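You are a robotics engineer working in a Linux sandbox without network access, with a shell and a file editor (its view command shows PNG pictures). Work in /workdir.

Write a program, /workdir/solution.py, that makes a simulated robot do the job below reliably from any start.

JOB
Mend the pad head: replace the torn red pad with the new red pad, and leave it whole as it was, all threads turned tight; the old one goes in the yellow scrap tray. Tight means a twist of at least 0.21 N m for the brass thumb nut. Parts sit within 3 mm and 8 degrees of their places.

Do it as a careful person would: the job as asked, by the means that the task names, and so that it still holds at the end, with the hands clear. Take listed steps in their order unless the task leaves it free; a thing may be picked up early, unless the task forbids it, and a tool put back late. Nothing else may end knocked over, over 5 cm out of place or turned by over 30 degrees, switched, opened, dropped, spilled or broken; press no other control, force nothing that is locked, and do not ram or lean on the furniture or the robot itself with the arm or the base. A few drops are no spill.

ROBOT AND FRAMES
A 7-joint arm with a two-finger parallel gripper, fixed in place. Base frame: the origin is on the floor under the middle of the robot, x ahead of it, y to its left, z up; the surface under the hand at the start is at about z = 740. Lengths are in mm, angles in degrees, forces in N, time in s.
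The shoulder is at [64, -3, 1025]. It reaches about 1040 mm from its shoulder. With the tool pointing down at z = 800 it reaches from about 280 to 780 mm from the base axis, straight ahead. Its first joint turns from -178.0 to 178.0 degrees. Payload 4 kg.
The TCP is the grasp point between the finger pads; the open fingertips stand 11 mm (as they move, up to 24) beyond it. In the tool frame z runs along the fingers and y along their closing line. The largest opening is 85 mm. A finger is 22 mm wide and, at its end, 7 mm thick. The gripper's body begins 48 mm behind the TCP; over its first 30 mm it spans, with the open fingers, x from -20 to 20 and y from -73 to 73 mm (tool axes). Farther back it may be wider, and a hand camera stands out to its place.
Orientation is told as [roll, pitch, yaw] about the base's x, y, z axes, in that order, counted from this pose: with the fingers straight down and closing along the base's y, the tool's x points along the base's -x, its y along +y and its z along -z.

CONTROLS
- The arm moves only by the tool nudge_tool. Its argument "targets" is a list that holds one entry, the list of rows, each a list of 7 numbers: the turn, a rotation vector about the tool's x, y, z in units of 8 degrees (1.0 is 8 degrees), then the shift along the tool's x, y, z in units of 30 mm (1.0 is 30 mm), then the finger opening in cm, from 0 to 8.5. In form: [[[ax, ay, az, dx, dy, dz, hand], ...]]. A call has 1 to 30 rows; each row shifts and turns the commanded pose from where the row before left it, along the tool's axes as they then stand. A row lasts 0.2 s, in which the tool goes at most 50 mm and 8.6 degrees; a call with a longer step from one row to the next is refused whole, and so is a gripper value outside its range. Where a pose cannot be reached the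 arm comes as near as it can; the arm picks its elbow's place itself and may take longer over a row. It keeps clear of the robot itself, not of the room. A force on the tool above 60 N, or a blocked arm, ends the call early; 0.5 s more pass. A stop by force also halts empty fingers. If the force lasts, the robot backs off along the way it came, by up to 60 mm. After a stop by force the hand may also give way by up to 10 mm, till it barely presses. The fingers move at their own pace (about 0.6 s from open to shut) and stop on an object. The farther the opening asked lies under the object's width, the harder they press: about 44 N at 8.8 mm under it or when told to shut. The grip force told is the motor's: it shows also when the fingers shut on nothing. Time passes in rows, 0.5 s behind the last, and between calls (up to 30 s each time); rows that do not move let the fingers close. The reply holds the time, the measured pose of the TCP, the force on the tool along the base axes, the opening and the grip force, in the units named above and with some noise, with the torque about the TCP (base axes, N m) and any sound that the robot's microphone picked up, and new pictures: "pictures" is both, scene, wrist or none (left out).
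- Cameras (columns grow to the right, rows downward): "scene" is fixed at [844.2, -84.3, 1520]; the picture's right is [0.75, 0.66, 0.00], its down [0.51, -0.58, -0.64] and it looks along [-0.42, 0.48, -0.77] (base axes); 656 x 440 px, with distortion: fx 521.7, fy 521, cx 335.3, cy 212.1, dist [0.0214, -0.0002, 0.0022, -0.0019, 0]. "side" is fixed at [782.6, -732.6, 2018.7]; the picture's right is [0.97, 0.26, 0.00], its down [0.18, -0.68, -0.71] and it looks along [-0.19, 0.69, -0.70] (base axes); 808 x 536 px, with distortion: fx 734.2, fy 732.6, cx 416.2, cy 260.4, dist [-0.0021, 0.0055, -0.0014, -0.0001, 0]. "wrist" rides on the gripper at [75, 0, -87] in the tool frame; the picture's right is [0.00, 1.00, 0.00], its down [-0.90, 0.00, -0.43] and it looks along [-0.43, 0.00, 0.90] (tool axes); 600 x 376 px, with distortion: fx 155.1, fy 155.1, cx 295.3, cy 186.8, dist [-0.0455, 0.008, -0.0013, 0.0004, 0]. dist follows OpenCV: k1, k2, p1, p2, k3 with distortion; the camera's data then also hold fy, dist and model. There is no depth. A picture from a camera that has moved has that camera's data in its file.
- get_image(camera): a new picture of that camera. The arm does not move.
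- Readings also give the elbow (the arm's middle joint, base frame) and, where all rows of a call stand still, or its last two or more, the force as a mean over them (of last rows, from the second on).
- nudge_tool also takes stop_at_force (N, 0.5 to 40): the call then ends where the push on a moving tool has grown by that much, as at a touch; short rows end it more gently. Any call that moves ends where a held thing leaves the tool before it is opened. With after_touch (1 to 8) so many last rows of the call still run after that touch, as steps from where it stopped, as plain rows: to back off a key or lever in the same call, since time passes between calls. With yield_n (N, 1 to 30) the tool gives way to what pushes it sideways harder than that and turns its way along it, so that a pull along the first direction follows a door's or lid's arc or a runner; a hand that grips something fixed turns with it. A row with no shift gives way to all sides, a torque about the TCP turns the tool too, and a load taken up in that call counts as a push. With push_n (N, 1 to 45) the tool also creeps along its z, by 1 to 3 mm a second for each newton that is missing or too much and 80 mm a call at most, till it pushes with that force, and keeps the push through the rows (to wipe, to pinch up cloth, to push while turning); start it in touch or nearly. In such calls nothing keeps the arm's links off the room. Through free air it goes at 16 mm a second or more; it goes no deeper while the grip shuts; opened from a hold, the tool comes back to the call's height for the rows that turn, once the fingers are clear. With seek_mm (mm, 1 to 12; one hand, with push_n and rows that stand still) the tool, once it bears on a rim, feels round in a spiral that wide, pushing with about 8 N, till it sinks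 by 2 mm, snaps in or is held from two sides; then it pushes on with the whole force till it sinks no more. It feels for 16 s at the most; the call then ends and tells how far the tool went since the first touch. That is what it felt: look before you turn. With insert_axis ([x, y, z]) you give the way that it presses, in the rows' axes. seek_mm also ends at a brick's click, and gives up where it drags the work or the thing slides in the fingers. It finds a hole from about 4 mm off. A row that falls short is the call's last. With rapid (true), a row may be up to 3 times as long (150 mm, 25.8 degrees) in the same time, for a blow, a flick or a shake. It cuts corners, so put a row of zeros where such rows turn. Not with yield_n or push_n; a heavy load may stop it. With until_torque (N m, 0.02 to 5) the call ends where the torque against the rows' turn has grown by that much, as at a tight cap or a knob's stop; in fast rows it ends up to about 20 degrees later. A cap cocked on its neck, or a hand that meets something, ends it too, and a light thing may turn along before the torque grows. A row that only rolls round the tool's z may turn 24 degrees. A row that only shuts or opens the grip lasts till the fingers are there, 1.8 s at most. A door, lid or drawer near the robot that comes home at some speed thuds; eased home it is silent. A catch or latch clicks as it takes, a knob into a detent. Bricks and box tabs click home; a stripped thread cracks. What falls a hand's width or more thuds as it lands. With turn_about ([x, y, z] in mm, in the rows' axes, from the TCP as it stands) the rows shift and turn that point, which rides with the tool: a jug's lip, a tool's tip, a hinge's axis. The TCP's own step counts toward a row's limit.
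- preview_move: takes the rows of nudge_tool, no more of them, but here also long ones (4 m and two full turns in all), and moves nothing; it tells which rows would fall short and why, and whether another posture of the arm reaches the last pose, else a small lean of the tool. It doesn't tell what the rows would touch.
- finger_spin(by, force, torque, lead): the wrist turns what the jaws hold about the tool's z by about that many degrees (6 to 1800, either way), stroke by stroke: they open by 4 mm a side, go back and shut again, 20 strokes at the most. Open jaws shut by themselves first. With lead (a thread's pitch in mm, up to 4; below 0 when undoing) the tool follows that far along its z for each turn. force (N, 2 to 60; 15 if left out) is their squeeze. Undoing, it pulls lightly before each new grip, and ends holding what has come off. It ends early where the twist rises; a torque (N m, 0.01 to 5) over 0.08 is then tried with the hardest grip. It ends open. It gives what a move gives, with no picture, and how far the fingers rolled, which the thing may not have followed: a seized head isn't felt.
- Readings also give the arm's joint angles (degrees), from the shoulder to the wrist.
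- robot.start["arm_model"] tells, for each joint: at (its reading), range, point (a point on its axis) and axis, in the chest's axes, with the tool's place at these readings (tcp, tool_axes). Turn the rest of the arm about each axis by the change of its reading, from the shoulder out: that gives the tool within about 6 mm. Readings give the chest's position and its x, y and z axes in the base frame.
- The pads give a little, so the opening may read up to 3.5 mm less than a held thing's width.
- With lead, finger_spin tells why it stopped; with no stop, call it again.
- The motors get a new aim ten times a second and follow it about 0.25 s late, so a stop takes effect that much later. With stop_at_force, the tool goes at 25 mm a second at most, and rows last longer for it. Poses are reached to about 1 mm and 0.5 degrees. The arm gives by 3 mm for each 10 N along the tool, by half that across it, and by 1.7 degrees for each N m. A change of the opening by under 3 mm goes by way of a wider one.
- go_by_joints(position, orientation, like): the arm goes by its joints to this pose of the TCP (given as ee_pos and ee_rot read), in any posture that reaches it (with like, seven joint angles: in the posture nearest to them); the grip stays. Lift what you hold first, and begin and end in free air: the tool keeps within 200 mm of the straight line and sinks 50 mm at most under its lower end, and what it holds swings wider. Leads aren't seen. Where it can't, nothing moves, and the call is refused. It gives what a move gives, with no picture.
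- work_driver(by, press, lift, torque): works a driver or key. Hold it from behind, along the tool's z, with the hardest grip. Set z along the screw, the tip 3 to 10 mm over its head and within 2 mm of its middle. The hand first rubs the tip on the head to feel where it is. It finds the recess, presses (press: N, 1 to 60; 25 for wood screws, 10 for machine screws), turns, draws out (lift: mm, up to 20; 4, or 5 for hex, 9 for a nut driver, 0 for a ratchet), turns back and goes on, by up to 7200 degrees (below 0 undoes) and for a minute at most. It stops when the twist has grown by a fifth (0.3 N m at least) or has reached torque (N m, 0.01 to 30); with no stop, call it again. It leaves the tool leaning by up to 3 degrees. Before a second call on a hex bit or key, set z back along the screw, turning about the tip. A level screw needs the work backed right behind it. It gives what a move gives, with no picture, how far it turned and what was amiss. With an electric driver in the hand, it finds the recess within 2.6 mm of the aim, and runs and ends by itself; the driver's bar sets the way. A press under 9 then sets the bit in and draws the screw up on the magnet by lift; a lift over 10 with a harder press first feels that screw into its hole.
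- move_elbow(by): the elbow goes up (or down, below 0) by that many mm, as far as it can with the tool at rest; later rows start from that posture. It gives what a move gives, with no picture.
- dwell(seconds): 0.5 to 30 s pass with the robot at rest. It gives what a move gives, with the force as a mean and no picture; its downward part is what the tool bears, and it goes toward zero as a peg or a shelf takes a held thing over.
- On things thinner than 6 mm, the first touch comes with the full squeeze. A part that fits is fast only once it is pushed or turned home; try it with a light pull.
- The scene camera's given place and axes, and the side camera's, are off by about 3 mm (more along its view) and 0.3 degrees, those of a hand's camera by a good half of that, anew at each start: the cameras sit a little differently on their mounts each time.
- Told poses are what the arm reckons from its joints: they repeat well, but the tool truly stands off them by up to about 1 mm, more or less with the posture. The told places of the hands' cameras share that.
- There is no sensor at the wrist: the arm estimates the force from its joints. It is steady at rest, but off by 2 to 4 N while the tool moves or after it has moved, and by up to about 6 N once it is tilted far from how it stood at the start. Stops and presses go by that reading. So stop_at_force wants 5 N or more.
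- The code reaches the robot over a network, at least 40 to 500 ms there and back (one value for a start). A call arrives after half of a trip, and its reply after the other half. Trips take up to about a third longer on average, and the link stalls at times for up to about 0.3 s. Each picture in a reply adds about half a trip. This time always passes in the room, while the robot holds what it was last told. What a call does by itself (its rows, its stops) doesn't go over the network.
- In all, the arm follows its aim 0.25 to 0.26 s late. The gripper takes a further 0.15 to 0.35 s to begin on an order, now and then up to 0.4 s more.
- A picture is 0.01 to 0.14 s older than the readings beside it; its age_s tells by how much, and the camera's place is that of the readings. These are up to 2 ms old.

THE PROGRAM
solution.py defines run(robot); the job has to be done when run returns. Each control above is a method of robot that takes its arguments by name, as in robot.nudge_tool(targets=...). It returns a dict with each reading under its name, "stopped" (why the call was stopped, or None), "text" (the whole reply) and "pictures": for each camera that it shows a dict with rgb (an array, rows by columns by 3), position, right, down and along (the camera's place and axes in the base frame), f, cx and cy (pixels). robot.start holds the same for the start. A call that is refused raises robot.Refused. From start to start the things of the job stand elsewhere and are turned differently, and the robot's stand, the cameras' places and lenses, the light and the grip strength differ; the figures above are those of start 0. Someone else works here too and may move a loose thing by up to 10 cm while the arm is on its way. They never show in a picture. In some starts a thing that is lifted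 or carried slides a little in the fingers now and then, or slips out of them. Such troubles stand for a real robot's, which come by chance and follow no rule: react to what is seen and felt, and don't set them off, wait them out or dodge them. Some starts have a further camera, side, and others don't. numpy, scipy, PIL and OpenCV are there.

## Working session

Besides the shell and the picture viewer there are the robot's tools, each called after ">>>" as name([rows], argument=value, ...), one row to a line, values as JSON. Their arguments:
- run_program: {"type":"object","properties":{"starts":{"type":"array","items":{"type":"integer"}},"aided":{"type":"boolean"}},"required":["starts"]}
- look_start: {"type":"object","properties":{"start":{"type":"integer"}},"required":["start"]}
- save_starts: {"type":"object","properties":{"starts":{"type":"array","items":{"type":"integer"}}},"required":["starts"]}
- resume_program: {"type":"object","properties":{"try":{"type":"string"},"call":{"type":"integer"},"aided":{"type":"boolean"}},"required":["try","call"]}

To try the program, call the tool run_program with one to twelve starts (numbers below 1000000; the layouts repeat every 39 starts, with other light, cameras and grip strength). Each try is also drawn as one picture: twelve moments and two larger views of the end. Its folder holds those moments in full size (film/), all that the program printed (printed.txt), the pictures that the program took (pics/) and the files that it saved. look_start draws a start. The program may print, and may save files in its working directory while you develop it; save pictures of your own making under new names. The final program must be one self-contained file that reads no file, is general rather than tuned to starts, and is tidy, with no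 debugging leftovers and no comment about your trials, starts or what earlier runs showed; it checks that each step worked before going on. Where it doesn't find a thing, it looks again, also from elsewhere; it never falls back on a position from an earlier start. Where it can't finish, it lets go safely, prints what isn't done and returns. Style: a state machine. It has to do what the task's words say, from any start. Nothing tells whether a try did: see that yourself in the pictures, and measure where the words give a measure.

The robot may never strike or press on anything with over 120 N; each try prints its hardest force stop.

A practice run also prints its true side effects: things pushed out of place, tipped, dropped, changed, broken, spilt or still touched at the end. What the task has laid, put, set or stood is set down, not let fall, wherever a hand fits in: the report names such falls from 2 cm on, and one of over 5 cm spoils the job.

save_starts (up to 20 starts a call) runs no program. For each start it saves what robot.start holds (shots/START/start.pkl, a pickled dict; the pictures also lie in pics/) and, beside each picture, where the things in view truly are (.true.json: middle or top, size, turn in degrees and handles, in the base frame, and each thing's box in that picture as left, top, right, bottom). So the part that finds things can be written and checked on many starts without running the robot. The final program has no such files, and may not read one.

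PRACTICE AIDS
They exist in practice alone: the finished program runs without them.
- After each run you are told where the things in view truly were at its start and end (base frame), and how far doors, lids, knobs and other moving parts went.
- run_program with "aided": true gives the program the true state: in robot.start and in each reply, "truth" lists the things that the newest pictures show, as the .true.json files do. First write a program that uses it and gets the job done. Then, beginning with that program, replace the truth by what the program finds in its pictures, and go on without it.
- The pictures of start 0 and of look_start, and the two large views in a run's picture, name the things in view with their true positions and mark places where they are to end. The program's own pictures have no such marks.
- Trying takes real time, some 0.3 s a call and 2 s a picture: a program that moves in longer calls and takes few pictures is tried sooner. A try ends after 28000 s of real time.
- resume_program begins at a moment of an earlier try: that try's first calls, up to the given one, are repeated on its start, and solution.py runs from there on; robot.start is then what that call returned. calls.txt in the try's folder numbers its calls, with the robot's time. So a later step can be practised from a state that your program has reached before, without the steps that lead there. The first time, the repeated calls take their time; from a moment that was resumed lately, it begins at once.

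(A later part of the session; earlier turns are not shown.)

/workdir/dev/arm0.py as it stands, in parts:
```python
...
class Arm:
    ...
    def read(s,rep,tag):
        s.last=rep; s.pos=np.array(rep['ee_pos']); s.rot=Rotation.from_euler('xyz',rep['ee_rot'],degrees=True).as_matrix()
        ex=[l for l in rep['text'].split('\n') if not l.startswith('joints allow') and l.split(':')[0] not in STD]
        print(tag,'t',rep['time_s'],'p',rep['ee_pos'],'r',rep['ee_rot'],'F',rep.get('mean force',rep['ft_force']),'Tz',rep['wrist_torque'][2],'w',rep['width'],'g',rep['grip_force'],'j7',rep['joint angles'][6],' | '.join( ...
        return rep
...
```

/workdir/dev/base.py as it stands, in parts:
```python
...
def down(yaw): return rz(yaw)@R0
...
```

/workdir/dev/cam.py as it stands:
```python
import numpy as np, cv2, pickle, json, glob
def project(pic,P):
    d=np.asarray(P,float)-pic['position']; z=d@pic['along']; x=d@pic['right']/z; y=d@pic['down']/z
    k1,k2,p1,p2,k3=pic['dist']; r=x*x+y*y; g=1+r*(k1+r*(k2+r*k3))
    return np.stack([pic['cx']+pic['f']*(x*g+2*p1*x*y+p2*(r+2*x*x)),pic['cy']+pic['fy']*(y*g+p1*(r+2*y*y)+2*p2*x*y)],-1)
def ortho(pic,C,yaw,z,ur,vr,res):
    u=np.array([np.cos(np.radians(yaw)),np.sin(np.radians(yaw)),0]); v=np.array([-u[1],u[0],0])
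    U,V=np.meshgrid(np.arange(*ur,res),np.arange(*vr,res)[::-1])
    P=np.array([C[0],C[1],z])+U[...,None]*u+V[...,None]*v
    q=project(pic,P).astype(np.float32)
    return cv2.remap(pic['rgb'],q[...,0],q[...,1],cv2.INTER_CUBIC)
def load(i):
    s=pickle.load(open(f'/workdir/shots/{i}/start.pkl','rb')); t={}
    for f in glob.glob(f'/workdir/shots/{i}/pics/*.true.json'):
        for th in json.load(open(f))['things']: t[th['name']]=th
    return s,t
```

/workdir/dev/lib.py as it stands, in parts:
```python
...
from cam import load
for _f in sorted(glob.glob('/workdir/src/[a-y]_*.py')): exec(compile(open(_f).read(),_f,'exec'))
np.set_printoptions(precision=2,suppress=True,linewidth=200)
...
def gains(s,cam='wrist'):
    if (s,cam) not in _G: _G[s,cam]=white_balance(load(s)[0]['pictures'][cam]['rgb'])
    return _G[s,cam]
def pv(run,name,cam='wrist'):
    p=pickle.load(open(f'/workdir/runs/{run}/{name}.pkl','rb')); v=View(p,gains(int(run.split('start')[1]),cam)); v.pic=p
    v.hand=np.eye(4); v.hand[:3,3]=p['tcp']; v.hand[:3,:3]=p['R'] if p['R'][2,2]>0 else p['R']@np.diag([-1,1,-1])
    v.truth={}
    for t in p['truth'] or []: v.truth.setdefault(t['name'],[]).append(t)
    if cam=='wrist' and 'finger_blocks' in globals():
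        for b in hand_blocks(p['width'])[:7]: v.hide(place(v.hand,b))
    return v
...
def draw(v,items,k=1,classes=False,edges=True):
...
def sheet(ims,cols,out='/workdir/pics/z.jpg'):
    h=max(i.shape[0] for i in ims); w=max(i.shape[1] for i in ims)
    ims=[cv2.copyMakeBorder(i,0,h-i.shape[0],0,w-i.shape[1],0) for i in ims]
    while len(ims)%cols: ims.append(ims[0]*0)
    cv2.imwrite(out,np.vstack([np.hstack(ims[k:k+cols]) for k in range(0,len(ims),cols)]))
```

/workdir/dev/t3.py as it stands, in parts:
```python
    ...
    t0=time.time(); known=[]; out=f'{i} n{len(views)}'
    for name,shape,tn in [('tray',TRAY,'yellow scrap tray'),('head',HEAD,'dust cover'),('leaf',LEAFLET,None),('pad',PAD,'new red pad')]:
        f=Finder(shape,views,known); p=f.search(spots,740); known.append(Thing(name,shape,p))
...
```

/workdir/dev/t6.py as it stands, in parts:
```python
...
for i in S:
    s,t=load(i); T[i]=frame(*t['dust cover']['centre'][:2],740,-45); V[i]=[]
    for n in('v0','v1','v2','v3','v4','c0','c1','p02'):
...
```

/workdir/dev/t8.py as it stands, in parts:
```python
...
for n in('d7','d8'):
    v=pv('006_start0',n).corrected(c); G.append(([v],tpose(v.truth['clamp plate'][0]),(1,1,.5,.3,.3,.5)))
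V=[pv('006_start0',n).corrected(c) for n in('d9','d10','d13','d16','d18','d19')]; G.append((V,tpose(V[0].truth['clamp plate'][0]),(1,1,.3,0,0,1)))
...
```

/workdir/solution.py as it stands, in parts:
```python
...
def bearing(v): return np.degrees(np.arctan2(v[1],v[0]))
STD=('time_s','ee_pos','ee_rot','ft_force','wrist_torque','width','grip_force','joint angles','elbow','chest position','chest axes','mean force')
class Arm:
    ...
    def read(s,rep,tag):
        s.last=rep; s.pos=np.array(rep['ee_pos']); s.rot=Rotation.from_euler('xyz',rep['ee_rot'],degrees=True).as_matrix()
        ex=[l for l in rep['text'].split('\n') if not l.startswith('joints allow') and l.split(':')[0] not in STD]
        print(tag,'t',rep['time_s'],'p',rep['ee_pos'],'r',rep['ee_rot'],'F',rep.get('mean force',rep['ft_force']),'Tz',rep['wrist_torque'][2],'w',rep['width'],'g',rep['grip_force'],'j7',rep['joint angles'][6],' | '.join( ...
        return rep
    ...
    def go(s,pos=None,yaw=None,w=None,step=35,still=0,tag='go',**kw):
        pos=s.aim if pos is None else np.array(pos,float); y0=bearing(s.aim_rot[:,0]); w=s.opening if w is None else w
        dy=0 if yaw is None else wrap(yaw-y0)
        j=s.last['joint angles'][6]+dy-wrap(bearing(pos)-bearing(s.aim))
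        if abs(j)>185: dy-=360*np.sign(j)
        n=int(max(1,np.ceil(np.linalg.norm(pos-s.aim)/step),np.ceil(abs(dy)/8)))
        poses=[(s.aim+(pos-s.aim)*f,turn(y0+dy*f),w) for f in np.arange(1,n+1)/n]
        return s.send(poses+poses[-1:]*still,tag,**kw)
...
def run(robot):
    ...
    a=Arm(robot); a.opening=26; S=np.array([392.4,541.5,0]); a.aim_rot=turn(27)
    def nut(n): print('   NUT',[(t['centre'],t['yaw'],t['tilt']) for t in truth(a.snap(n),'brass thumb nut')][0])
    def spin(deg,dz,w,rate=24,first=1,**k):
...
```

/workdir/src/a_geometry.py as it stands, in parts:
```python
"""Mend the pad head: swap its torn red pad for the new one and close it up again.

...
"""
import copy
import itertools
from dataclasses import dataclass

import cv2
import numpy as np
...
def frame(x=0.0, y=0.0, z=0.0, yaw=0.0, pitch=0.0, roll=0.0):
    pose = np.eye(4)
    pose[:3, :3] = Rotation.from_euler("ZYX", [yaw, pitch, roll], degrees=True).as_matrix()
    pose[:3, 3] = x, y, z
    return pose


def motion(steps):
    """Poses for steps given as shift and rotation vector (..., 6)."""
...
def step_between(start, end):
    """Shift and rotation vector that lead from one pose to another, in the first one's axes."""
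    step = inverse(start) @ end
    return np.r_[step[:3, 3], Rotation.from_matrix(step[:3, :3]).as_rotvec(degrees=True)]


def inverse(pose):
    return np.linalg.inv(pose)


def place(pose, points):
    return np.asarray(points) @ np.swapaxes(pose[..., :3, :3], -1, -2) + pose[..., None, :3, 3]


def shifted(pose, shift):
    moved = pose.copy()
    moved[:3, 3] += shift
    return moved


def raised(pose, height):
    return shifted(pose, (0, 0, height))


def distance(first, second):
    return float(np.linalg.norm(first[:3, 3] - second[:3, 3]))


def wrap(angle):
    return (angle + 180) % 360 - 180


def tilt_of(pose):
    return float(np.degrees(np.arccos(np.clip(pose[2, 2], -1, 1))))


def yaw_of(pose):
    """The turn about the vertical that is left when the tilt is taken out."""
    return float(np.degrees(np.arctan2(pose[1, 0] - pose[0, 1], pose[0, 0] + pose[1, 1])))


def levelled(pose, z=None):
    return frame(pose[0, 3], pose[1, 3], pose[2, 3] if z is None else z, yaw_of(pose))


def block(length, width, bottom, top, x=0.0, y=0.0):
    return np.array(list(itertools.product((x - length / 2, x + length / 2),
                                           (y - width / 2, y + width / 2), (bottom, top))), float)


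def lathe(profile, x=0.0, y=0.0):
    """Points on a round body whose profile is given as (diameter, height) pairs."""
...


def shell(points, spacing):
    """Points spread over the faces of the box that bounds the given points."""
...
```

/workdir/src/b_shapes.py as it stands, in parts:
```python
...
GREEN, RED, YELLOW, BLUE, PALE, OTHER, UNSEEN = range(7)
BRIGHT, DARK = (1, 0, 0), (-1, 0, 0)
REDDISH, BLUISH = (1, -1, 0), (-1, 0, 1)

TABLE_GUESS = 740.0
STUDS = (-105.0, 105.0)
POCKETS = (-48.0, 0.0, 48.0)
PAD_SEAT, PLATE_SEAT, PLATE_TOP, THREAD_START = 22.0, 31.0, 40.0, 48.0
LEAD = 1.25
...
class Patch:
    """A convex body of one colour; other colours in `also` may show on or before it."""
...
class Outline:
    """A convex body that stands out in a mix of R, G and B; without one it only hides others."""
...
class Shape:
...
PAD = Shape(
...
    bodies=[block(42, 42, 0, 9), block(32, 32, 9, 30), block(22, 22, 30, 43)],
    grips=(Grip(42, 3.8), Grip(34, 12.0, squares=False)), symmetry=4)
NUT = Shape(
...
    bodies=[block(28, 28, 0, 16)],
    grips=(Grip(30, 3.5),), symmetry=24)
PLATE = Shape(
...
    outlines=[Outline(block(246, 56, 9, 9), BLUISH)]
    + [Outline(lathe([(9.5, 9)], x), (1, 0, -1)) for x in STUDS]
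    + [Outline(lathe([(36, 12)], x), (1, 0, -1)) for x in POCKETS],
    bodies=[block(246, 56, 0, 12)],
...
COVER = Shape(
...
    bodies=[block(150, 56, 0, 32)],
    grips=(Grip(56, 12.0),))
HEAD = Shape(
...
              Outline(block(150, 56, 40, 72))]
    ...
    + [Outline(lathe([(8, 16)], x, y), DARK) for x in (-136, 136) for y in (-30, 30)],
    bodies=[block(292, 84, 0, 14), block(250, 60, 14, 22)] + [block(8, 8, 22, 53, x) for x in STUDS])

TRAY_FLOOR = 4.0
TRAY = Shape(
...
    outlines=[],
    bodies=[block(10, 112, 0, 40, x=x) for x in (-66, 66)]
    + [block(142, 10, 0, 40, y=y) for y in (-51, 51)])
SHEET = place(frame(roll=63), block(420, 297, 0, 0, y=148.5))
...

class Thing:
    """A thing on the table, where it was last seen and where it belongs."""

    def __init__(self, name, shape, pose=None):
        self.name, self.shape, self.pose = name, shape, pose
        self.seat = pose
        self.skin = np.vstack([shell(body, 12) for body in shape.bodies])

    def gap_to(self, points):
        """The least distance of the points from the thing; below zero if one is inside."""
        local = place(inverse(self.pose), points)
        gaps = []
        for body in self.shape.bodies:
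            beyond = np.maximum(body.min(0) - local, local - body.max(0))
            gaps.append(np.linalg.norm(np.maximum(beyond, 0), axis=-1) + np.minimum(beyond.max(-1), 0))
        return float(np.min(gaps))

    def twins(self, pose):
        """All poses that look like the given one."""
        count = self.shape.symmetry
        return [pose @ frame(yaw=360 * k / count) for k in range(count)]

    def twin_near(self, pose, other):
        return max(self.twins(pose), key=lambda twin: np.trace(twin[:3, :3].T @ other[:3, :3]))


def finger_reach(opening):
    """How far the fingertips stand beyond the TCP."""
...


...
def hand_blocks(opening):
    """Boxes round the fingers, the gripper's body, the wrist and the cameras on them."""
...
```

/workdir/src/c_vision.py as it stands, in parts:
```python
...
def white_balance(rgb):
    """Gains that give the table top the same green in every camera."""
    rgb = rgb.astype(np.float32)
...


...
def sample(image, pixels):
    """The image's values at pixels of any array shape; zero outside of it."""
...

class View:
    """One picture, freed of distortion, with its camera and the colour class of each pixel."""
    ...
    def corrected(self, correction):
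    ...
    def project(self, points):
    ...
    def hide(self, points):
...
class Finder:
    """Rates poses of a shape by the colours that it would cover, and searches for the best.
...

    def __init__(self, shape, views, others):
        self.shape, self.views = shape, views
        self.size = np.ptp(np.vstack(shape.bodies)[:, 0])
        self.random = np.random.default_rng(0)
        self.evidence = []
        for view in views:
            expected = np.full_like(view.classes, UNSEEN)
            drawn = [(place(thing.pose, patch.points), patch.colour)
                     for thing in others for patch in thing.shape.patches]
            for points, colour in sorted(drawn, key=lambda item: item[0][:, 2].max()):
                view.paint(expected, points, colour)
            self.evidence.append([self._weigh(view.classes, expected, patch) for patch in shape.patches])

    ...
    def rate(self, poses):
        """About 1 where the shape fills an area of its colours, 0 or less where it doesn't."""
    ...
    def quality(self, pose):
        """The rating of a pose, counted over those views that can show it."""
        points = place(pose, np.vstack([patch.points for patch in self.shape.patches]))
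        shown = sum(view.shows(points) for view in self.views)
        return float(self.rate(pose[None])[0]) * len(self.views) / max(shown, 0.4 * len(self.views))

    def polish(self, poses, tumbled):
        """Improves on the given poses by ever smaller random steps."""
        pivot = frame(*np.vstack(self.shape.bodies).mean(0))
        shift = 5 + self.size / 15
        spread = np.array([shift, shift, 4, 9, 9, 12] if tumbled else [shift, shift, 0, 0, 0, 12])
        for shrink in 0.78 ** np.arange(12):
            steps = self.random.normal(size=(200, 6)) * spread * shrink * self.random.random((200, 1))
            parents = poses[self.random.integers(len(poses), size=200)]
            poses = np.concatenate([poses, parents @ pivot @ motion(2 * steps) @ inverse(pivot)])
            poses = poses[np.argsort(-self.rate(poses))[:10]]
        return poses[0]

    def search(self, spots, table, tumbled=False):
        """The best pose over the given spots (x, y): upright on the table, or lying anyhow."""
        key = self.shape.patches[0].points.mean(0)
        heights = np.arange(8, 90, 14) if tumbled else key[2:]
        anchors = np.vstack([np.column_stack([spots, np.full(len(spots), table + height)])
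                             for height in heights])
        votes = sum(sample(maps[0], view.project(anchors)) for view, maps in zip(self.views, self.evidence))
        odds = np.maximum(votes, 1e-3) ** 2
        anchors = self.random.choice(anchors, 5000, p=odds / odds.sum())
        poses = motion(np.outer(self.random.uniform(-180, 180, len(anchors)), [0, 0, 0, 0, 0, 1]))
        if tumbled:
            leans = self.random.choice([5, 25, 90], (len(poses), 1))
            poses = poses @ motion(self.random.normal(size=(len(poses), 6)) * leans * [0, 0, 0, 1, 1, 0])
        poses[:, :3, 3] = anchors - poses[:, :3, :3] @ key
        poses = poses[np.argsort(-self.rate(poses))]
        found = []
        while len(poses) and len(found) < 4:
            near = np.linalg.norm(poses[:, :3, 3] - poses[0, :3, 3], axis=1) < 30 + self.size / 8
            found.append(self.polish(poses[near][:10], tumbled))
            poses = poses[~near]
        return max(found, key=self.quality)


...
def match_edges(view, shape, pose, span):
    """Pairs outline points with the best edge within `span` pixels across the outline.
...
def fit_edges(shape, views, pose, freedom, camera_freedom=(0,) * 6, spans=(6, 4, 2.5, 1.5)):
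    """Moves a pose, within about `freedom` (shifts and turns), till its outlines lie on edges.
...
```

View /workdir/pics/z.jpg

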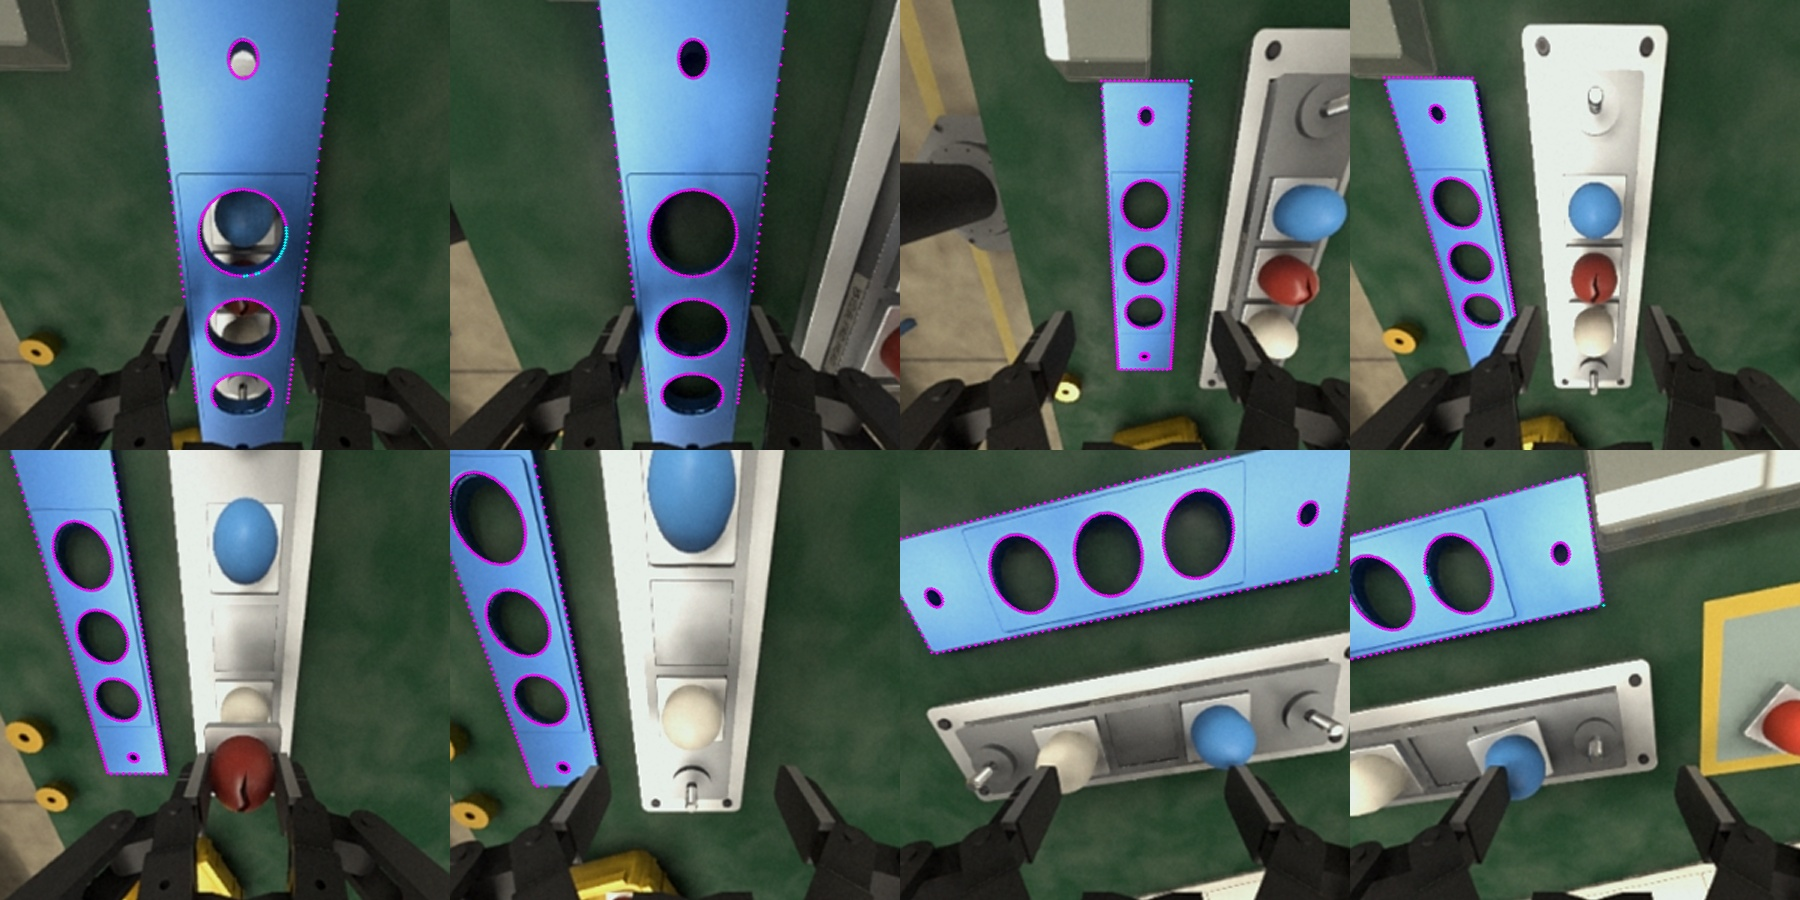

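```bash
cd /workdir && python3 - <<'EOF'
p='/workdir/src/b_shapes.py'; s=open(p).read()
a=s.index("SHEET = "); b=s.index("class Thing")
s=s[:a]+'''SHEET = place(frame(z=4, roll=60), block(420, 300, 0, 0, y=150))
LEAFLET = Shape(
    patches=[Patch(SHEET, PALE, (BLUE, YELLOW, RED))],
    outlines=[Outline(SHEET, BRIGHT)],
    bodies=[block(424, 156 - 0.57 * z, z, z + 12, y=78 + 0.285 * z) for z in range(0, 265, 12)],
    symmetry=1)


'''+s[b:]
s=s.replace("Outline(block(246, 56, 9, 9), BLUISH)","Outline(block(246.8, 56.5, 8.7, 8.7), BLUISH)").replace("lathe([(9.5, 9)], x), (1, 0, -1)","lathe([(9.5, 8.8)], x), NOT_BLUE").replace("lathe([(36, 12)], x), (1, 0, -1)","lathe([(36.4, 12)], x), NOT_BLUE")
s=s.replace("REDDISH, BLUISH = (1, -1, 0), (-1, 0, 1)","REDDISH, BLUISH, NOT_BLUE = (1, -1, 0), (-1, 0, 1), (1, 0, -1)")
s=s.replace("+ [block(8, 8, 22, 53, x) for x in STUDS])","\n    + [block(side, side, 22, top, x) for x in STUDS for side, top in ((20, 31), (8, 53))])").replace("14, 22)] \n","14, 22)]\n")
open(p,'w').write(s)
EOF
cat > dev/t9.py <<'EOF'
from lib import *
best=pickle.load(open('cal_best.pkl','rb'))
spots=np.array([(x,y) for x in np.arange(-300,1100,10.) for y in np.arange(-1000,1100,10.) if 280<np.hypot(x,y)<1150])
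ims=[]
for i in range(1,13):
    s,t=load(i); views=[pv(f'007_start{i}',n).corrected(best[i][1]) for n in('v0',)]+[View(p,white_balance(p['rgb'])) for k,p in s['pictures'].items() if k!='side']
    t0=time.time(); f=Finder(LEAFLET,views,[Thing('h',HEAD,best[i][0])]); p=f.search(spots[np.linalg.norm(spots-best[i][0][:2,3],axis=1)<550],740)
    q,sup,_=fit_edges(LEAFLET,views,p,(15,15,0,0,0,4),spans=(16,12,8,5,3))
    print(i,round(f.quality(p),2),round(f.quality(q),2),step_between(best[i][0],q)[[0,1,5]],step_between(p,q)[[0,1,5]],round(sup,2),round(time.time()-t0,1))
    ims.append(draw(views[0],[(LEAFLET,q)],.6,edges=False))
sheet(ims,4)
EOF
cd dev && python3 t9.py
```

```text
1 1.37 1.26 [ 68.53 205.5   10.6 ] [-1.67 -8.52 -2.47] 0.61 0.5
2 1.14 1.09 [ 36.16 178.05  -3.55] [11.67 -2.53  1.54] 0.56 0.5
3 1.49 1.33 [ 18.82 171.67   8.72] [11.13 -1.72  4.96] 0.87 0.5
4 1.14 1.06 [-136.37  180.33  -14.47] [-0.36 -2.23  2.39] 0.46 0.5
5 1.33 1.3 [-29.57 246.76 138.71] [ 0.08 -0.11 -1.31] 0.2 0.5
6 1.4 1.24 [-15.46 204.46  10.23] [-0.62 -1.67 -2.18] 0.73 0.5
7 1.24 1.14 [-97.25 196.67  -6.55] [-10.2    0.41  -0.21] 0.5 0.5
8 1.08 1.04 [-15.52 151.83 -17.88] [-7.    8.88  3.11] 0.73 0.6
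9 1.47 1.39 [ 45.37 244.51   2.93] [-11.41   2.08  -0.67] 0.92 0.5
10 1.6 1.41 [ -2.96 120.76  -1.96] [15.05 -8.22  1.88] 0.79 0.6
11 1.01 0.94 [-116.74  138.63   -2.34] [-8.36 -2.36 -2.21] 0.81 0.5
12 1.26 1.13 [-55.29 214.53 114.96] [-5.86 -2.96  1.02] 0.1 0.5
```

```bash
cd /workdir && python3 - <<'EOF'
p='/workdir/src/c_vision.py'; s=open(p).read()
s=s.replace("def search(self, spots, table, tumbled=False):","def search(self, spots, table, tumbled=False, yaws=(-180, 180)):").replace("self.random.uniform(-180, 180, len(anchors))","self.random.uniform(*yaws, len(anchors))")
s=s.replace("        return max(found, key=self.quality)","        return found[int(self.rate(np.array(found)).argmax())]")
s=s.replace('''        points = place(pose, np.vstack([patch.points for patch in self.shape.patches]))
''','''        points = place(pose, np.vstack([ring * patch.points + (1 - ring) * patch.points.mean(0)
                                        for patch in self.shape.patches for ring in self.RINGS]))
''')
open(p,'w').write(s)
EOF
cd dev && sed -i 's/<550\],740)/<550],740,yaws=(-105,15))/' t9.py && python3 t9.py
```

```text
1 1.07 1.01 [ 68.53 205.49  10.61] [  4.2  -17.94   0.14] 0.61 0.6
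2 0.92 0.92 [ 36.16 178.05  -3.55] [11.68 -2.59  1.55] 0.56 0.5
3 1.0 0.87 [ 18.82 171.67   8.72] [11.53 -1.45  5.12] 0.87 0.6
4 1.04 0.94 [-136.36  180.34  -14.47] [ 0.87 -3.84  3.16] 0.46 0.8
5 0.91 0.86 [ -9.81 120.86   8.93] [-0.09  4.18 -0.36] 0.54 0.7
6 1.0 0.89 [-15.46 204.46  10.23] [ 0.09 -2.   -1.95] 0.73 0.7
7 1.07 1.03 [-97.25 196.67  -6.55] [-10.21   0.31  -0.27] 0.5 0.7
8 0.95 0.91 [-15.52 151.82 -17.88] [-6.84  8.67  3.13] 0.73 0.7
9 1.11 0.99 [ 45.37 244.51   2.93] [-11.71   1.85  -0.82] 0.92 0.6
10 1.04 0.84 [ -2.96 120.76  -1.96] [15.   -8.25  1.86] 0.79 0.7
11 1.01 0.98 [-116.74  138.64   -2.34] [-8.62 -2.04 -2.24] 0.81 0.7
12 0.97 0.93 [-161.65   64.2    -0.8 ] [-13.43   4.88  -1.39] 0.83 0.9
```

```bash
cd /workdir && grep -h -o "| .*\|stopped.*" runs/008_start0/log.txt | cut -c1-260 | sed 's/[0-9.-]\+/N/g' | sort | uniq -c | sort -rn | head -20; grep -n "seek\|fspin\|finger" runs/008_start0/log.txt | cut -c1-420 | head; cat src/b_shapes.py | sed -n 20,125p
```

```text
      7 stopped in row N: the force on the tool changed by as much as was asked; the commanded pose now lies on the row's line, as far along as the tool got
      1 | strokes: N | stopped: the twist at the wrist rose to the torque asked for
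      1 | stopped in row N: it sank and bears again, or is held from two sides; the commanded pose is now the measured one
      1 stopped in row N: the torque grew by the amount asked; the commanded pose is now the measured one
18:seek t 189.7 p [393.7, 541.9, 811.2] r [-0.1, -0.3, 26.9] F [0.37, -0.69, 5.74] Tz 0.09 w 28.7 g 9.5 j7 121.9 the tool went since the first touch: [0.0, 0.0, -5.3] | stopped in row 3: it sank and bears again, or is held from two sides; the commanded pose is now the measured one
50:fspin t 305.8 p [393.6, 541.7, 803.6] r [0.1, -0.6, 3.3] F [0.13, -1.23, -0.27] Tz -0.05 w 44.1 g 0.0 j7 102.9 fingers rolled: 1.0 | strokes: 2 | stopped: the twist at the wrist rose to the torque asked for
    colour: int
    also: tuple = ()
    weight: float = 1.0


@dataclass
class Outline:
    """A convex body that stands out in a mix of R, G and B; without one it only hides others."""
    points: np.ndarray
    mix: tuple = None


@dataclass
class Grip:
    """A way to hold a part: its width there, and the fingertips' height over its underside."""
    width: float
    tips: float
    squares: bool = True


@dataclass
class Shape:
    patches: list
    outlines: list
    bodies: list
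    grips: tuple = ()
    symmetry: int = 2


DOME = lathe([(32.3, 9), (33.3, 20), (32.6, 26), (28.5, 32), (21.6, 37), (14.5, 40.5), (5, 42.8)])
PAD = Shape(
    patches=[Patch(DOME, RED, weight=2), Patch(block(42, 42, 8, 9), PALE, (RED,))],
    outlines=[Outline(DOME, REDDISH), Outline(block(41.6, 41.6, 9, 9), BRIGHT)],
    bodies=[block(42, 42, 0, 9), block(32, 32, 9, 30), block(22, 22, 30, 43)],
    grips=(Grip(42, 3.8), Grip(34, 12.0, squares=False)), symmetry=4)

NUT = Shape(
    patches=[Patch(lathe([(30, 8), (30, 16)]), YELLOW, (PALE,))],
    outlines=[Outline(lathe([(29.7, 16)]), BRIGHT), Outline(lathe([(8.5, 16)]), DARK)],
    bodies=[block(28, 28, 0, 16)],
    grips=(Grip(30, 3.5),), symmetry=24)

PLATE = Shape(
    patches=[Patch(block(55, 56, 0, 9, x), BLUE, (PALE,)) for x in (-95.5, 95.5)]
    + [Patch(block(136, 10, 3, 12, y=y), BLUE, (PALE,), 0.5) for y in (-23, 23)],
    outlines=[Outline(block(246.8, 56.5, 8.7, 8.7), BLUISH)]
    + [Outline(lathe([(9.5, 8.8)], x), NOT_BLUE) for x in STUDS]
    + [Outline(lathe([(36.4, 12)], x), NOT_BLUE) for x in POCKETS],
    bodies=[block(246, 56, 0, 12)],
    grips=(Grip(56, 1.5),))

COVER = Shape(
    patches=[Patch(block(150, 56, 28, 32), PALE, (OTHER,))],
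    outlines=[Outline(block(149.2, 55.4, 31.8, 31.8), BRIGHT)],
    bodies=[block(150, 56, 0, 32)],
    grips=(Grip(56, 12.0),))

HEAD = Shape(
    patches=[Patch(lathe([(30, 50), (30, 56)], x), YELLOW, (PALE,)) for x in STUDS]
    + [Patch(block(48, 56, 31, 40, x), BLUE, (YELLOW, PALE)) for x in (-99, 99)]
    + [Patch(block(292, 84, 12, 14), PALE, (BLUE, YELLOW, RED, OTHER), weight=2)],
    outlines=[Outline(block(292, 84.1, 13.6, 13.6), BRIGHT), Outline(block(246, 56, 14, 40)),
              Outline(block(150, 56, 40, 72))]
    + [Outline(face.points + (x, 0, PLATE_TOP), face.mix) for x in STUDS for face in NUT.outlines]
    + [Outline(lathe([(8, 16)], x, y), DARK) for x in (-136, 136) for y in (-30, 30)],
    bodies=[block(292, 84, 0, 14), block(250, 60, 14, 22)]
    + [block(side, side, 22, top, x) for x in STUDS for side, top in ((20, 31), (8, 53))])

TRAY_FLOOR = 4.0
TRAY = Shape(
    patches=[Patch(np.vstack([block(128, 98, 0, 0), block(152, 92, 38, 38), block(122, 122, 38, 38)]), YELLOW)],
    outlines=[],
    bodies=[block(10, 112, 0, 40, x=x) for x in (-66, 66)]
    + [block(142, 10, 0, 40, y=y) for y in (-51, 51)])

SHEET = place(frame(z=4, roll=60), block(420, 300, 0, 0, y=150))
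LEAFLET = Shape(
    patches=[Patch(SHEET, PALE, (BLUE, YELLOW, RED))],
    outlines=[Outline(SHEET, BRIGHT)],
    bodies=[block(424, 156 - 0.57 * z, z, z + 12, y=78 + 0.285 * z) for z in range(0, 265, 12)],
    symmetry=1)


class Thing:
    """A thing on the table, where it was last seen and where it belongs."""

    def __init__(self, name, shape, pose=None):
        self.name, self.shape, self.pose = name, shape, pose
        self.seat = pose
        self.skin = np.vstack([shell(body, 12) for body in shape.bodies])

    def gap_to(self, points):
        """The least distance of the points from the thing; below zero if one is inside."""
        local = place(inverse(self.pose), points)
        gaps = []
        for body in self.shape.bodies:
            beyond = np.maximum(body.min(0) - local, local - body.max(0))
            gaps.append(np.linalg.norm(np.maximum(beyond, 0), axis=-1) + np.minimum(beyond.max(-1), 0))
        return float(np.min(gaps))

    def twins(self, pose):
        """All poses that look like the given one."""
        count = self.shape.symmetry
        return [pose @ frame(yaw=360 * k / count) for k in range(count)]

    def twin_near(self, pose, other):
```

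```bash
cd /workdir && python3 - <<'EOF'
p='/workdir/src/b_shapes.py'; s=open(p).read()
a=s.index("@dataclass\nclass Grip"); b=s.index("DOME = ")
s=s[:a]+'''@dataclass
class Grip:
    """A way to hold a part: its width there, the fingertips' height over its underside, how far
    the fingers are told to close beyond that width, and whether they square the part up."""
    width: float
    tips: float
    squeeze: float
    squares: bool = True


@dataclass
class Shape:
    """How a thing looks, the boxes that it fills, and how it is handled.

    `entry` is how far it sinks into its place, `lean` how far it may tip over in a fall.
    """
    patches: list
    outlines: list
    bodies: list
    grips: tuple = ()
    symmetry: int = 2
    entry: float = 3.0
    lean: float = 45.0


'''+s[b:]
s=s.replace("grips=(Grip(42, 3.8), Grip(34, 12.0, squares=False)), symmetry=4)","grips=(Grip(42, 3.7, 7), Grip(33.5, 12.5, 5, squares=False)), symmetry=4, lean=125)")
s=s.replace("grips=(Grip(30, 3.5),), symmetry=24)","grips=(Grip(30, 3.5, 9),), symmetry=24, entry=5, lean=95)")
s=s.replace("bodies=[block(246, 56, 0, 12)],\n    grips=(Grip(56, 1.5),))","bodies=[block(246, 56, 0, 9), block(146, 51, 9, 12)],\n    grips=(Grip(56, 1.5, 8),), entry=22)")
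s=s.replace("Grip(56, 12.0)","Grip(56, 12, 5.5)").replace("block(250, 60, 14, 22)","block(246, 56, 14, 25)").replace("block(side, side, 22, top, x)","block(side, side, 25, top, x)")
a=s.index("TRAY = Shape("); b=s.index("SHEET = ")
s=s[:a]+'''TRAY = Shape(
    patches=[Patch(np.vstack([block(128, 98, 0, 0), block(152, 92, 38, 38), block(122, 122, 38, 38)]),
                   YELLOW)],
    outlines=[],
    bodies=[block(16, 112, 0, 41, x=x) for x in (-69, 69)]
    + [block(142, 16, 0, 41, y=y) for y in (-54, 54)])

'''+s[b:]
a=s.index("class Thing"); b=s.index("    def twins")
s=s[:a]+'''class Thing:
    """A thing on the table: where it is, where it belongs and where it may be put by."""

    def __init__(self, name, shape, pose):
        self.name, self.shape, self.pose = name, shape, pose
        self.seat, self.spot = pose, None
        self.skin = np.vstack([shell(body, 12) for body in shape.bodies])
        self.height = self.skin[:, 2].max()

    def gap_to(self, points, pose=None):
        """The least distance of the points from the thing; below zero if one is inside."""
        local = place(inverse(self.pose if pose is None else pose), points)[:, None]
        beyond = np.maximum(np.min(self.shape.bodies, 1) - local, local - np.max(self.shape.bodies, 1))
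        return float((np.linalg.norm(np.maximum(beyond, 0), axis=-1) + np.minimum(beyond.max(-1), 0)).min())

'''+s[b:]
s+='''

@functools.cache
def hand_skin(opening):
    return np.vstack([shell(body, 11 if body[0, 2] < 45 else 22) for body in hand_blocks(opening)])
'''
open(p,'w').write(s)
p='/workdir/src/a_geometry.py'; s=open(p).read().replace("import copy\nimport itertools\n","import copy\nimport enum\nimport functools\nimport itertools\n")
s=s.replace('''def tilt_of(pose):''','''def bearing(vector):
    return float(np.degrees(np.arctan2(vector[1], vector[0])))


def tilt_of(pose):''')
s=s.replace('''def block(''','''def spots_round(centre, radius, spacing=8.0):
    """A grid of places (x, y) within a circle."""
    ticks = np.arange(-radius, radius + 1, spacing)
    grid = np.array(list(itertools.product(ticks, ticks)))
    return grid[np.linalg.norm(grid, axis=1) <= radius] + centre[:2]


def block(''')
open(p,'w').write(s)
p='/workdir/src/c_vision.py'; s=open(p).read()
s=s.replace('''    def __init__(self, shape, views, others):
        self.shape, self.views = shape, views
''','''    def __init__(self, shape, views, others, table):
        self.shape, self.views, self.table = shape, views, table
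''')
s=s.replace('''            poses = np.concatenate([poses, parents @ pivot @ motion(2 * steps) @ inverse(pivot)])
''','''            children = parents @ pivot @ motion(2 * steps) @ inverse(pivot)
            poses = np.concatenate([poses, self._possible(children)])
''')
s=s.replace('''    def polish(self''','''    def _possible(self, poses):
        lowest = place(poses, np.vstack(self.shape.bodies))[..., 2].min(1)
        return poses[(lowest > self.table - 7) & (poses[:, 2, 2] > np.cos(np.radians(self.shape.lean)))]

    def polish(self''').replace("def polish(self, poses, tumbled)","def polish(self, poses, tumbled=False)")
s=s.replace("def search(self, spots, table, tumbled","def search(self, spots, tumbled").replace("np.full(len(spots), table + height)","np.full(len(spots), self.table + height)")
s=s.replace('''        poses = poses[np.argsort(-self.rate(poses))]
        found''','''        poses = self._possible(poses)
        poses = poses[np.argsort(-self.rate(poses))]
        found''')
open(p,'w').write(s)
EOF
cat > src/d_arm.py <<'EOF'


# ---------------------------------------------------------------- the robot

class Setback(Exception):
    """A step didn't work; it may be tried again."""


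class Arm:
    """Turns poses of the hand into rows for nudge_tool, and keeps the newest readings."""

    ROLL_LIMIT = 158.0

    def __init__(self, robot):
        self.robot = robot
        self.read(robot.start)
        self.aim, self.opening = self.pose, min(self.width, 85.0)
        self.load, self.hold = None, None
        model = robot.start["arm_model"]
        joints = np.array(model["point"])
        self.shoulder = robot.start["chest position"] + np.r_[joints[0, :2], joints[1, 2]]
        self.span = np.linalg.norm(joints[[3, 5]] - joints[[1, 3]], axis=1).sum() - 12
        self.hand_length = np.linalg.norm(joints[5] - model["tcp"])

    def read(self, reply):
        roll, pitch, yaw = reply["ee_rot"]
        self.pose = frame(*reply["ee_pos"], yaw, pitch, roll)
        self.reply, self.width = reply, reply["width"]

    def wrist(self, pose):
        return pose[:3, 3] + self.hand_length * pose[:3, 2]

    def swing(self, pose):
        return bearing(self.wrist(pose) - self.shoulder)

    def roll_at(self, pose):
        """What the last joint would read at a pose."""
        return wrap(self.reply["joint angles"][6] + yaw_of(pose) - yaw_of(self.pose)
                    - self.swing(pose) + self.swing(self.pose))

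    def reaches(self, pose):
        outward = self.wrist(pose) - self.shoulder
        return (np.linalg.norm(outward[:2]) > 250 and np.linalg.norm(outward) < self.span
                and abs(self.roll_at(pose)) < self.ROLL_LIMIT)

    def line(self, start, end, stride):
        """Poses along a straight way; the hand turns the way round that its last joint allows."""
        turn = self.roll_at(end) - self.roll_at(start) + wrap(self.swing(end) - self.swing(start))
        first, last = (step_between(np.eye(4), pose @ frame(yaw=-yaw_of(pose))) for pose in (start, end))
        count = int(max(distance(start, end) / stride,
                        np.hypot(turn, np.linalg.norm(last[3:] - first[3:])) / 7)) + 1
        return [motion(first + share * (last - first)) @ frame(yaw=yaw_of(start) + share * turn)
                for share in np.arange(1, count + 1) / count]

    def follow(self, poses, **options):
        """Goes through the poses, a row for each. Tells whether a touch ended the way."""
        for index in range(0, len(poses), 30):
            start, batch = self.aim, poses[index:index + 30]
            steps = [step_between(a, b) for a, b in zip([start] + batch, batch)]
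            rows = [np.r_[step[3:] / 8, step[:3] / 30, self.opening / 10].round(6).tolist() for step in steps]
            self.read(self.robot.nudge_tool(targets=[rows], **options))
            stop, text = self.reply["stopped"], self.reply["text"]
            short = "out of reach" in text
            if stop and "row's line" in text:
                way = batch[-1][:3, 3] - start[:3, 3]
                self.aim = shifted(start, way * (way @ (self.pose - start)[:3, 3]) / max(way @ way, 1e-6))
            else:
                self.aim = self.pose if stop or short else batch[-1]
            if self.load:
                self.load.pose = self.pose @ self.hold
                if self.reply["grip_force"] < 3:
                    lost, self.load = self.load, None
                    raise Setback(f"the {lost.name} slipped out of the fingers")
            if short or (stop and not {"stop_at_force", "seek_mm"} & set(options)):
                raise Setback(f"the arm stopped short: {stop or 'out of reach'}")
            if stop:
                return True
        return False

    def move(self, goal, stride=30.0):
        self.follow(self.line(self.aim, goal, stride) + [goal])

    def feel(self, goal, force=8.0, stride=4.5):
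        """Moves straight to the goal unless something is met first; tells whether it was."""
        return self.follow(self.line(self.aim, goal, stride), stop_at_force=force)

    def trim(self):
        """Makes the next move take up most of what the hand stands off its aim; tells if that is little."""
        miss = step_between(self.aim, self.pose)
        self.aim = self.aim @ motion(0.7 * miss)
        return np.abs(miss[:3]).max() < 0.35 and np.abs(miss[3:]).max() < 0.25

    def settle(self, goal, rounds=2):
        for _ in range(rounds):
            self.move(goal)
            if self.trim():
                break

    def set_fingers(self, opening):
        self.opening = min(opening, 85.0)
        self.follow([self.aim] * 2)

    def stroke(self, opening, turn, rise=0.0):
        """Sets the fingers, then rolls the hand about its own axis while it rises."""
        self.opening = opening
        count = int(abs(turn) / 23.9) + 1
        self.follow([self.aim @ frame(z=rise * share, yaw=turn * share)
                     for share in np.r_[0:count + 1, count] / count])

    def rest_elbow(self):
        self.read(self.robot.move_elbow(by=150))


class Eyes:
    """Takes pictures and masks the robot in them."""

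    def __init__(self, arm):
        self.arm = arm
        self.gains = {name: white_balance(picture["rgb"])
                      for name, picture in arm.robot.start["pictures"].items()}
        self.correction = np.eye(4)

    def wrist(self, hide_load=True):
        arm = self.arm
        arm.follow([arm.aim], pictures="wrist")
        view = View(arm.reply["pictures"]["wrist"], self.gains["wrist"]).corrected(self.correction)
        return self._masked(view, hand_blocks(arm.width)[:7], hide_load)

    def fixed(self):
        arm, views = self.arm, []
        joints = [arm.shoulder, np.array(arm.reply["elbow"]), arm.wrist(arm.pose)]
        girth = block(90, 90, -45, 45)
        for name in sorted(set(self.gains) - {"wrist"}):
            view = View(arm.robot.get_image(camera=name)["pictures"][name], self.gains[name])
            for first, second in zip(joints, joints[1:]):
                view.hide(np.vstack([first + girth, second + girth]))
            views.append(self._masked(view, hand_blocks(arm.width), True))
        return views

    def _masked(self, view, blocks, hide_load):
        for body in blocks:
            view.hide(place(self.arm.pose, body))
        if hide_load and self.arm.load:
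            view.hide(place(self.arm.load.pose, self.arm.load.skin))
        return view
EOF
cat > src/e_bench.py <<'EOF'


# ---------------------------------------------------------------- planning on the bench

@dataclass
class Grasp:
    """The hand's pose in a part's frame, and how wide the fingers stand on their way there."""
    grip: Grip
    offset: np.ndarray
    opening: float


def grasp_offset(grip, spin=0.0, pitch=0.0, along=0.0):
    """The hand's pose in a part's frame; a pitched hand keeps its fingers' lower corners as high."""
    slope = np.sin(np.radians(pitch))
    return (frame(x=along, yaw=spin) @ frame(x=-6 * slope, z=grip.tips + 11 * abs(slope), pitch=pitch)
            @ frame(z=finger_reach(grip.width)))


class Bench:
    """What stands where on the table, and the grasps, ways and places that this leaves free."""

    CELL, EXTENT = 4.0, 500.0

    def __init__(self, arm):
        self.arm = arm
        self.table = TABLE_GUESS
        self.things = []
        self.head, self.corner, self.room = None, None, None

    def add(self, name, shape, pose):
        self.things.append(Thing(name, shape, pose))
        return self.things[-1]

    def others(self, thing=None):
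        return [other for other in self.things if other not in (thing, self.arm.load)]

    def finder(self, shape, views, thing=None):
        return Finder(shape, views, self.others(thing), self.table)

    def lies_flat(self, pose):
        return tilt_of(pose) < 6 and abs(pose[2, 3] - self.table) < 2.5

    def set_table(self, height):
        for thing in self.things:
            thing.pose = thing.seat = raised(thing.pose, height - self.table)
        self.table = height

    def map_free_room(self, views):
        """Notes for each place on the table how far the bare green reaches round it."""
        self.corner = self.head.pose[:2, 3] - self.EXTENT
        x, y = np.meshgrid(*(np.arange(low, low + 2 * self.EXTENT, self.CELL) for low in self.corner))
        points = np.stack([x, y, np.full_like(x, self.table)], -1)
        bare = np.uint8(np.any([sample(np.float32(view.classes == GREEN), view.project(points)) > 0.9
                                for view in views], axis=0))
        self.room = cv2.distanceTransform(cv2.medianBlur(bare, 3), cv2.DIST_L2, 5) * self.CELL

    def gap(self, points, ignoring=None):
        return min((thing.gap_to(points) for thing in self.others(ignoring)), default=np.inf)

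    def hand_gap(self, pose, opening, ignoring=None):
        """The room between the hand and the things; none where it would meet the table."""
        points = place(pose, hand_skin(round(opening)))
        return self.gap(points, ignoring) if points[:, 2].min() > self.table + 0.5 else -1.0

    def workable(self, pose, openings, ignoring=None):
        """The least room that the hand has at a pose and over it, or -1 if it can't get there."""
        above = pose @ frame(z=35)
        if tilt_of(pose) > 52 or not all(map(self.arm.reaches, (pose, above, raised(above, 25)))):
            return -1.0
        return min([self.hand_gap(pose, opening, ignoring) for opening in openings]
                   + [self.hand_gap(above, max(openings), ignoring)])

    def route(self, goal, opening):
        """Corner poses of a way to the goal: up, across as low as is clear, and down."""
        arm = self.arm
        skin = hand_skin(round(opening))
        if arm.load:
            skin = np.vstack([skin, place(arm.hold, arm.load.skin)])
        options = []
        for height in max(arm.aim[2, 3], goal[2, 3]) + np.arange(0, 160, 8):
            ends = [raised(pose, height - pose[2, 3]) for pose in (arm.aim, goal)]
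            room = np.inf
            for pose in ends[:1] + arm.line(*ends, 14):
                points = place(pose, skin)
                room = min(room, self.gap(points), points[:, 2].min() - self.table)
                if room < 0:
                    break
            options.append((room, ends))
            if room > 9:
                break
        return max(options, key=lambda option: option[0])[1] + [goal]

    def viewpoint(self, target, along, across, height):
        """A pose to look from, drawn toward the robot till it is clear and within reach."""
        pose = frame(*target[:2], self.table + height, yaw_of(self.head.pose)) @ frame(along, across)
        for _ in range(40):
            if self.arm.reaches(pose) and self.hand_gap(pose, self.arm.opening) > 8:
                break
            outward = (pose[:3, 3] - self.arm.shoulder) * (1, 1, 0)
            radius = np.linalg.norm(outward)
            pose = shifted(pose, outward / radius * (-10 if radius > 420 else 10) + (0, 0, 3))
        return pose

    def best_grasp(self, part):
        """The most upright and central grasp that leaves the hand room."""
        options = []
        length = np.ptp(part.skin[:, 0])
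        for grip in part.shape.grips:
            spins = np.arange(0, 360, 360 / part.shape.symmetry if grip.squares else 15)
            alongs = (0, -0.15 * length, 0.15 * length, -0.3 * length, 0.3 * length) if length > 100 else (0,)
            for spin, pitch, along, spare in itertools.product(spins, range(-60, 61, 10), alongs, (18, 10)):
                offset = grasp_offset(grip, spin, pitch, along)
                pose = part.pose @ offset
                if tilt_of(pose) < 52:
                    cost = (0.7 * abs(pitch) + 0.01 * pitch ** 2 + 0.012 * tilt_of(pose) ** 2 + 0.6 * abs(along)
                            + 25 * (not grip.squares) + 18 - spare
                            + abs(self.arm.roll_at(pose) - self.arm.roll_at(self.head.pose)) / 60)
                    options.append((cost, Grasp(grip, offset, grip.width + spare)))
        best, least = None, np.inf
        for cost, grasp in sorted(options, key=lambda option: option[0]):
            if cost >= least:
                break
            room = self.workable(part.pose @ grasp.offset, (grasp.grip.width, grasp.opening), part)
            cost += 7 * max(5 - room, 0)
            if room > 0 and cost < least:
                best, least = grasp, cost
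        if best is None:
            raise Setback(f"the hand finds no room to take the {part.name}")
        return best

    def find_spot(self, part, hold):
        """The nearest bare place where a part, held so, can be put by and taken up again."""
        grip = part.shape.grips[0]
        openings = (grip.width + 18,)
        near = (part.seat if part.spot is None else part.spot)[:2, 3]
        booked = [thing for thing in self.others(part) if thing.spot is not None]
        centres = place(self.head.pose, np.pad(spots_round(np.zeros(2), 400, 10), ((0, 0), (0, 1))))[:, :2]
        facing = yaw_of(self.head.pose) + (yaw_of(hold) if part.shape.symmetry > 2 else 0)
        options = []
        for turn in (0, 180, -90, 90, -45, 45):
            pose = frame(z=self.table, yaw=facing + turn)
            sole = place(pose, part.skin[part.skin[:, 2] == 0])[:, :2]
            room = sample(self.room, (centres[:, None] + sole - self.corner) / self.CELL).min(1)
            costs = np.linalg.norm(centres - near, axis=1) + 6 * np.maximum(34 - room, 0) + 40 * (turn != 0)
            options += [(cost, pose, centre) for cost, centre in zip(costs[room > 14], centres[room > 14])]
        for _, pose, centre in sorted(options, key=lambda option: option[0]):
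            pose = shifted(pose, (*centre, 0))
            skin = place(pose, part.skin)
            if (all(thing.gap_to(skin, thing.spot) > 28 for thing in booked) and self.gap(skin, part) > 26
                    and all(self.workable(pose @ offset, openings, part) > 6
                            for offset in (inverse(hold), grasp_offset(grip)))):
                return pose
        raise Setback(f"there is no free place for the {part.name}")

    def find_tray_place(self, tray, part, hold):
        """Where to set a part down in the tray; the hand leans outward if it must, to reach."""
        outward = frame(yaw=bearing(tray.pose[:3, 3] - self.arm.shoulder))
        facing = yaw_of(self.head.pose) + yaw_of(hold)
        options = itertools.product((0, -14, 14, -28, 28), (0, -13, 13), range(-165, 180, 15), range(0, 41, 5))
        for x, y, turn, lean in sorted(options, key=lambda o: np.hypot(o[0], o[1]) + abs(o[2]) / 8 + 4 * o[3]):
            pose = outward @ frame(pitch=-lean) @ inverse(outward) @ frame(yaw=facing + turn)
            pose[:3, 3] = place(tray.pose, [(x, y, TRAY_FLOOR - place(pose, part.skin)[:, 2].min())])[0]
            if (tray.gap_to(place(pose, part.skin)) > 8
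                    and self.workable(pose @ inverse(hold), (self.arm.width + 14,)) > 5):
                return pose
        raise Setback("the hand can't get into the tray")
EOF
cat > src/f_job.py <<'EOF'


# ---------------------------------------------------------------- the job

FLAT, TUMBLED, IN_HAND = (5, 5, 0, 0, 0, 10), (5, 5, 4, 8, 8, 10), (4, 1, 3, 2, 8, 4)
STROKE, LOOSE_JAWS, TIGHT_TWIST = 286.0, 39.0, 0.38

State = enum.Enum("State", "SURVEY MEASURE PLAN NEXT FIND_TORN LOCATE PICK UNSCREW LIFT PARK SCRAP "
                           "FIT SCREW TIGHTEN CHECK RECOVER GIVE_UP RETREAT END")


class Job:
    """The state machine: each state is the method of its name, which gives the next state.

    `moves` lists what is left to do, each entry a part and the state that puts it down.
    """

    MOST_TRIES = 12

    def __init__(self, robot):
        self.robot = robot
        self.arm = Arm(robot)
        self.eyes = Eyes(self.arm)
        self.bench = Bench(self.arm)
        self.tray = self.cover = self.plate = self.new_pad = self.torn_pad = None
        self.nuts, self.pads, self.moves = [], [], None
        self.tries, self.regrips, self.true_hold, self.trouble = 0, 0, False, None

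    @property
    def part(self):
        return self.moves[0][0]

    @property
    def destination(self):
        return self.moves[0][1]

    def run(self, state=State.SURVEY):
        while state is not State.END:
            try:
                state = getattr(self, state.name.lower())()
            except (Setback, self.robot.Refused) as trouble:
                self.trouble = str(trouble)
                self.tries += 1
                state = {State.GIVE_UP: State.RETREAT, State.RETREAT: State.END}.get(
                    state, State.RECOVER if self.tries < self.MOST_TRIES else State.GIVE_UP)
        self.report()

    def report(self):
        goals = {State.PARK: "taken off", State.SCRAP: "put in the tray", State.FIT: "fitted"}
        if self.moves is None:
            print(f"Not done: nothing was taken apart, because {self.trouble}.")
        elif self.moves:
            print(f"Stopped, because {self.trouble}. Not done:",
                  "; ".join(f"{part.name} not {goals[goal]}" for part, goal in self.moves))
        else:
            print("Done: the new pad is in, both nuts are tight, the cover is on, the torn pad is in the tray.")

    # ------------------------------------------------------------ shared steps

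    def travel(self, goal, opening=None):
        arm = self.arm
        arm.opening = arm.opening if opening is None else opening
        corners = self.bench.route(goal, arm.opening)
        arm.follow([pose for start, end in zip([arm.aim] + corners, corners)
                    for pose in arm.line(start, end, 22 if arm.load else 38) + [end]])

    def look(self, target, *offsets, height=112):
        """Wrist views of a place, from the given offsets along and across the head."""
        views = []
        for along, across in offsets:
            self.travel(self.bench.viewpoint(target, along, across, height), None if self.arm.load else 85)
            views.append(self.eyes.wrist())
        return views

    def look_closely(self, pose):
        return self.look(pose[:3, 3], (115, 0), (60, -70), (0, 0),
                         height=105 + max(pose[2, 3] - self.bench.table, 0) / 2)

    def review(self, views):
        """Finds those loose things again that no longer lie where they were."""
        for thing in self.bench.others(self.part):
            if (thing is self.tray or thing.shape.grips) and self.bench.lies_flat(thing.pose):
                finder = self.bench.finder(thing.shape, views, thing)
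                before = finder.quality(thing.pose)
                if before < (0.7 if thing is self.tray else 0.15):
                    pose = finder.search(spots_round(thing.pose[:3, 3], 220))
                    if finder.quality(pose) > max(before + 0.2, 0.3):
                        thing.pose = thing.twin_near(pose, thing.pose)

    def pinpoint(self, part, views, near):
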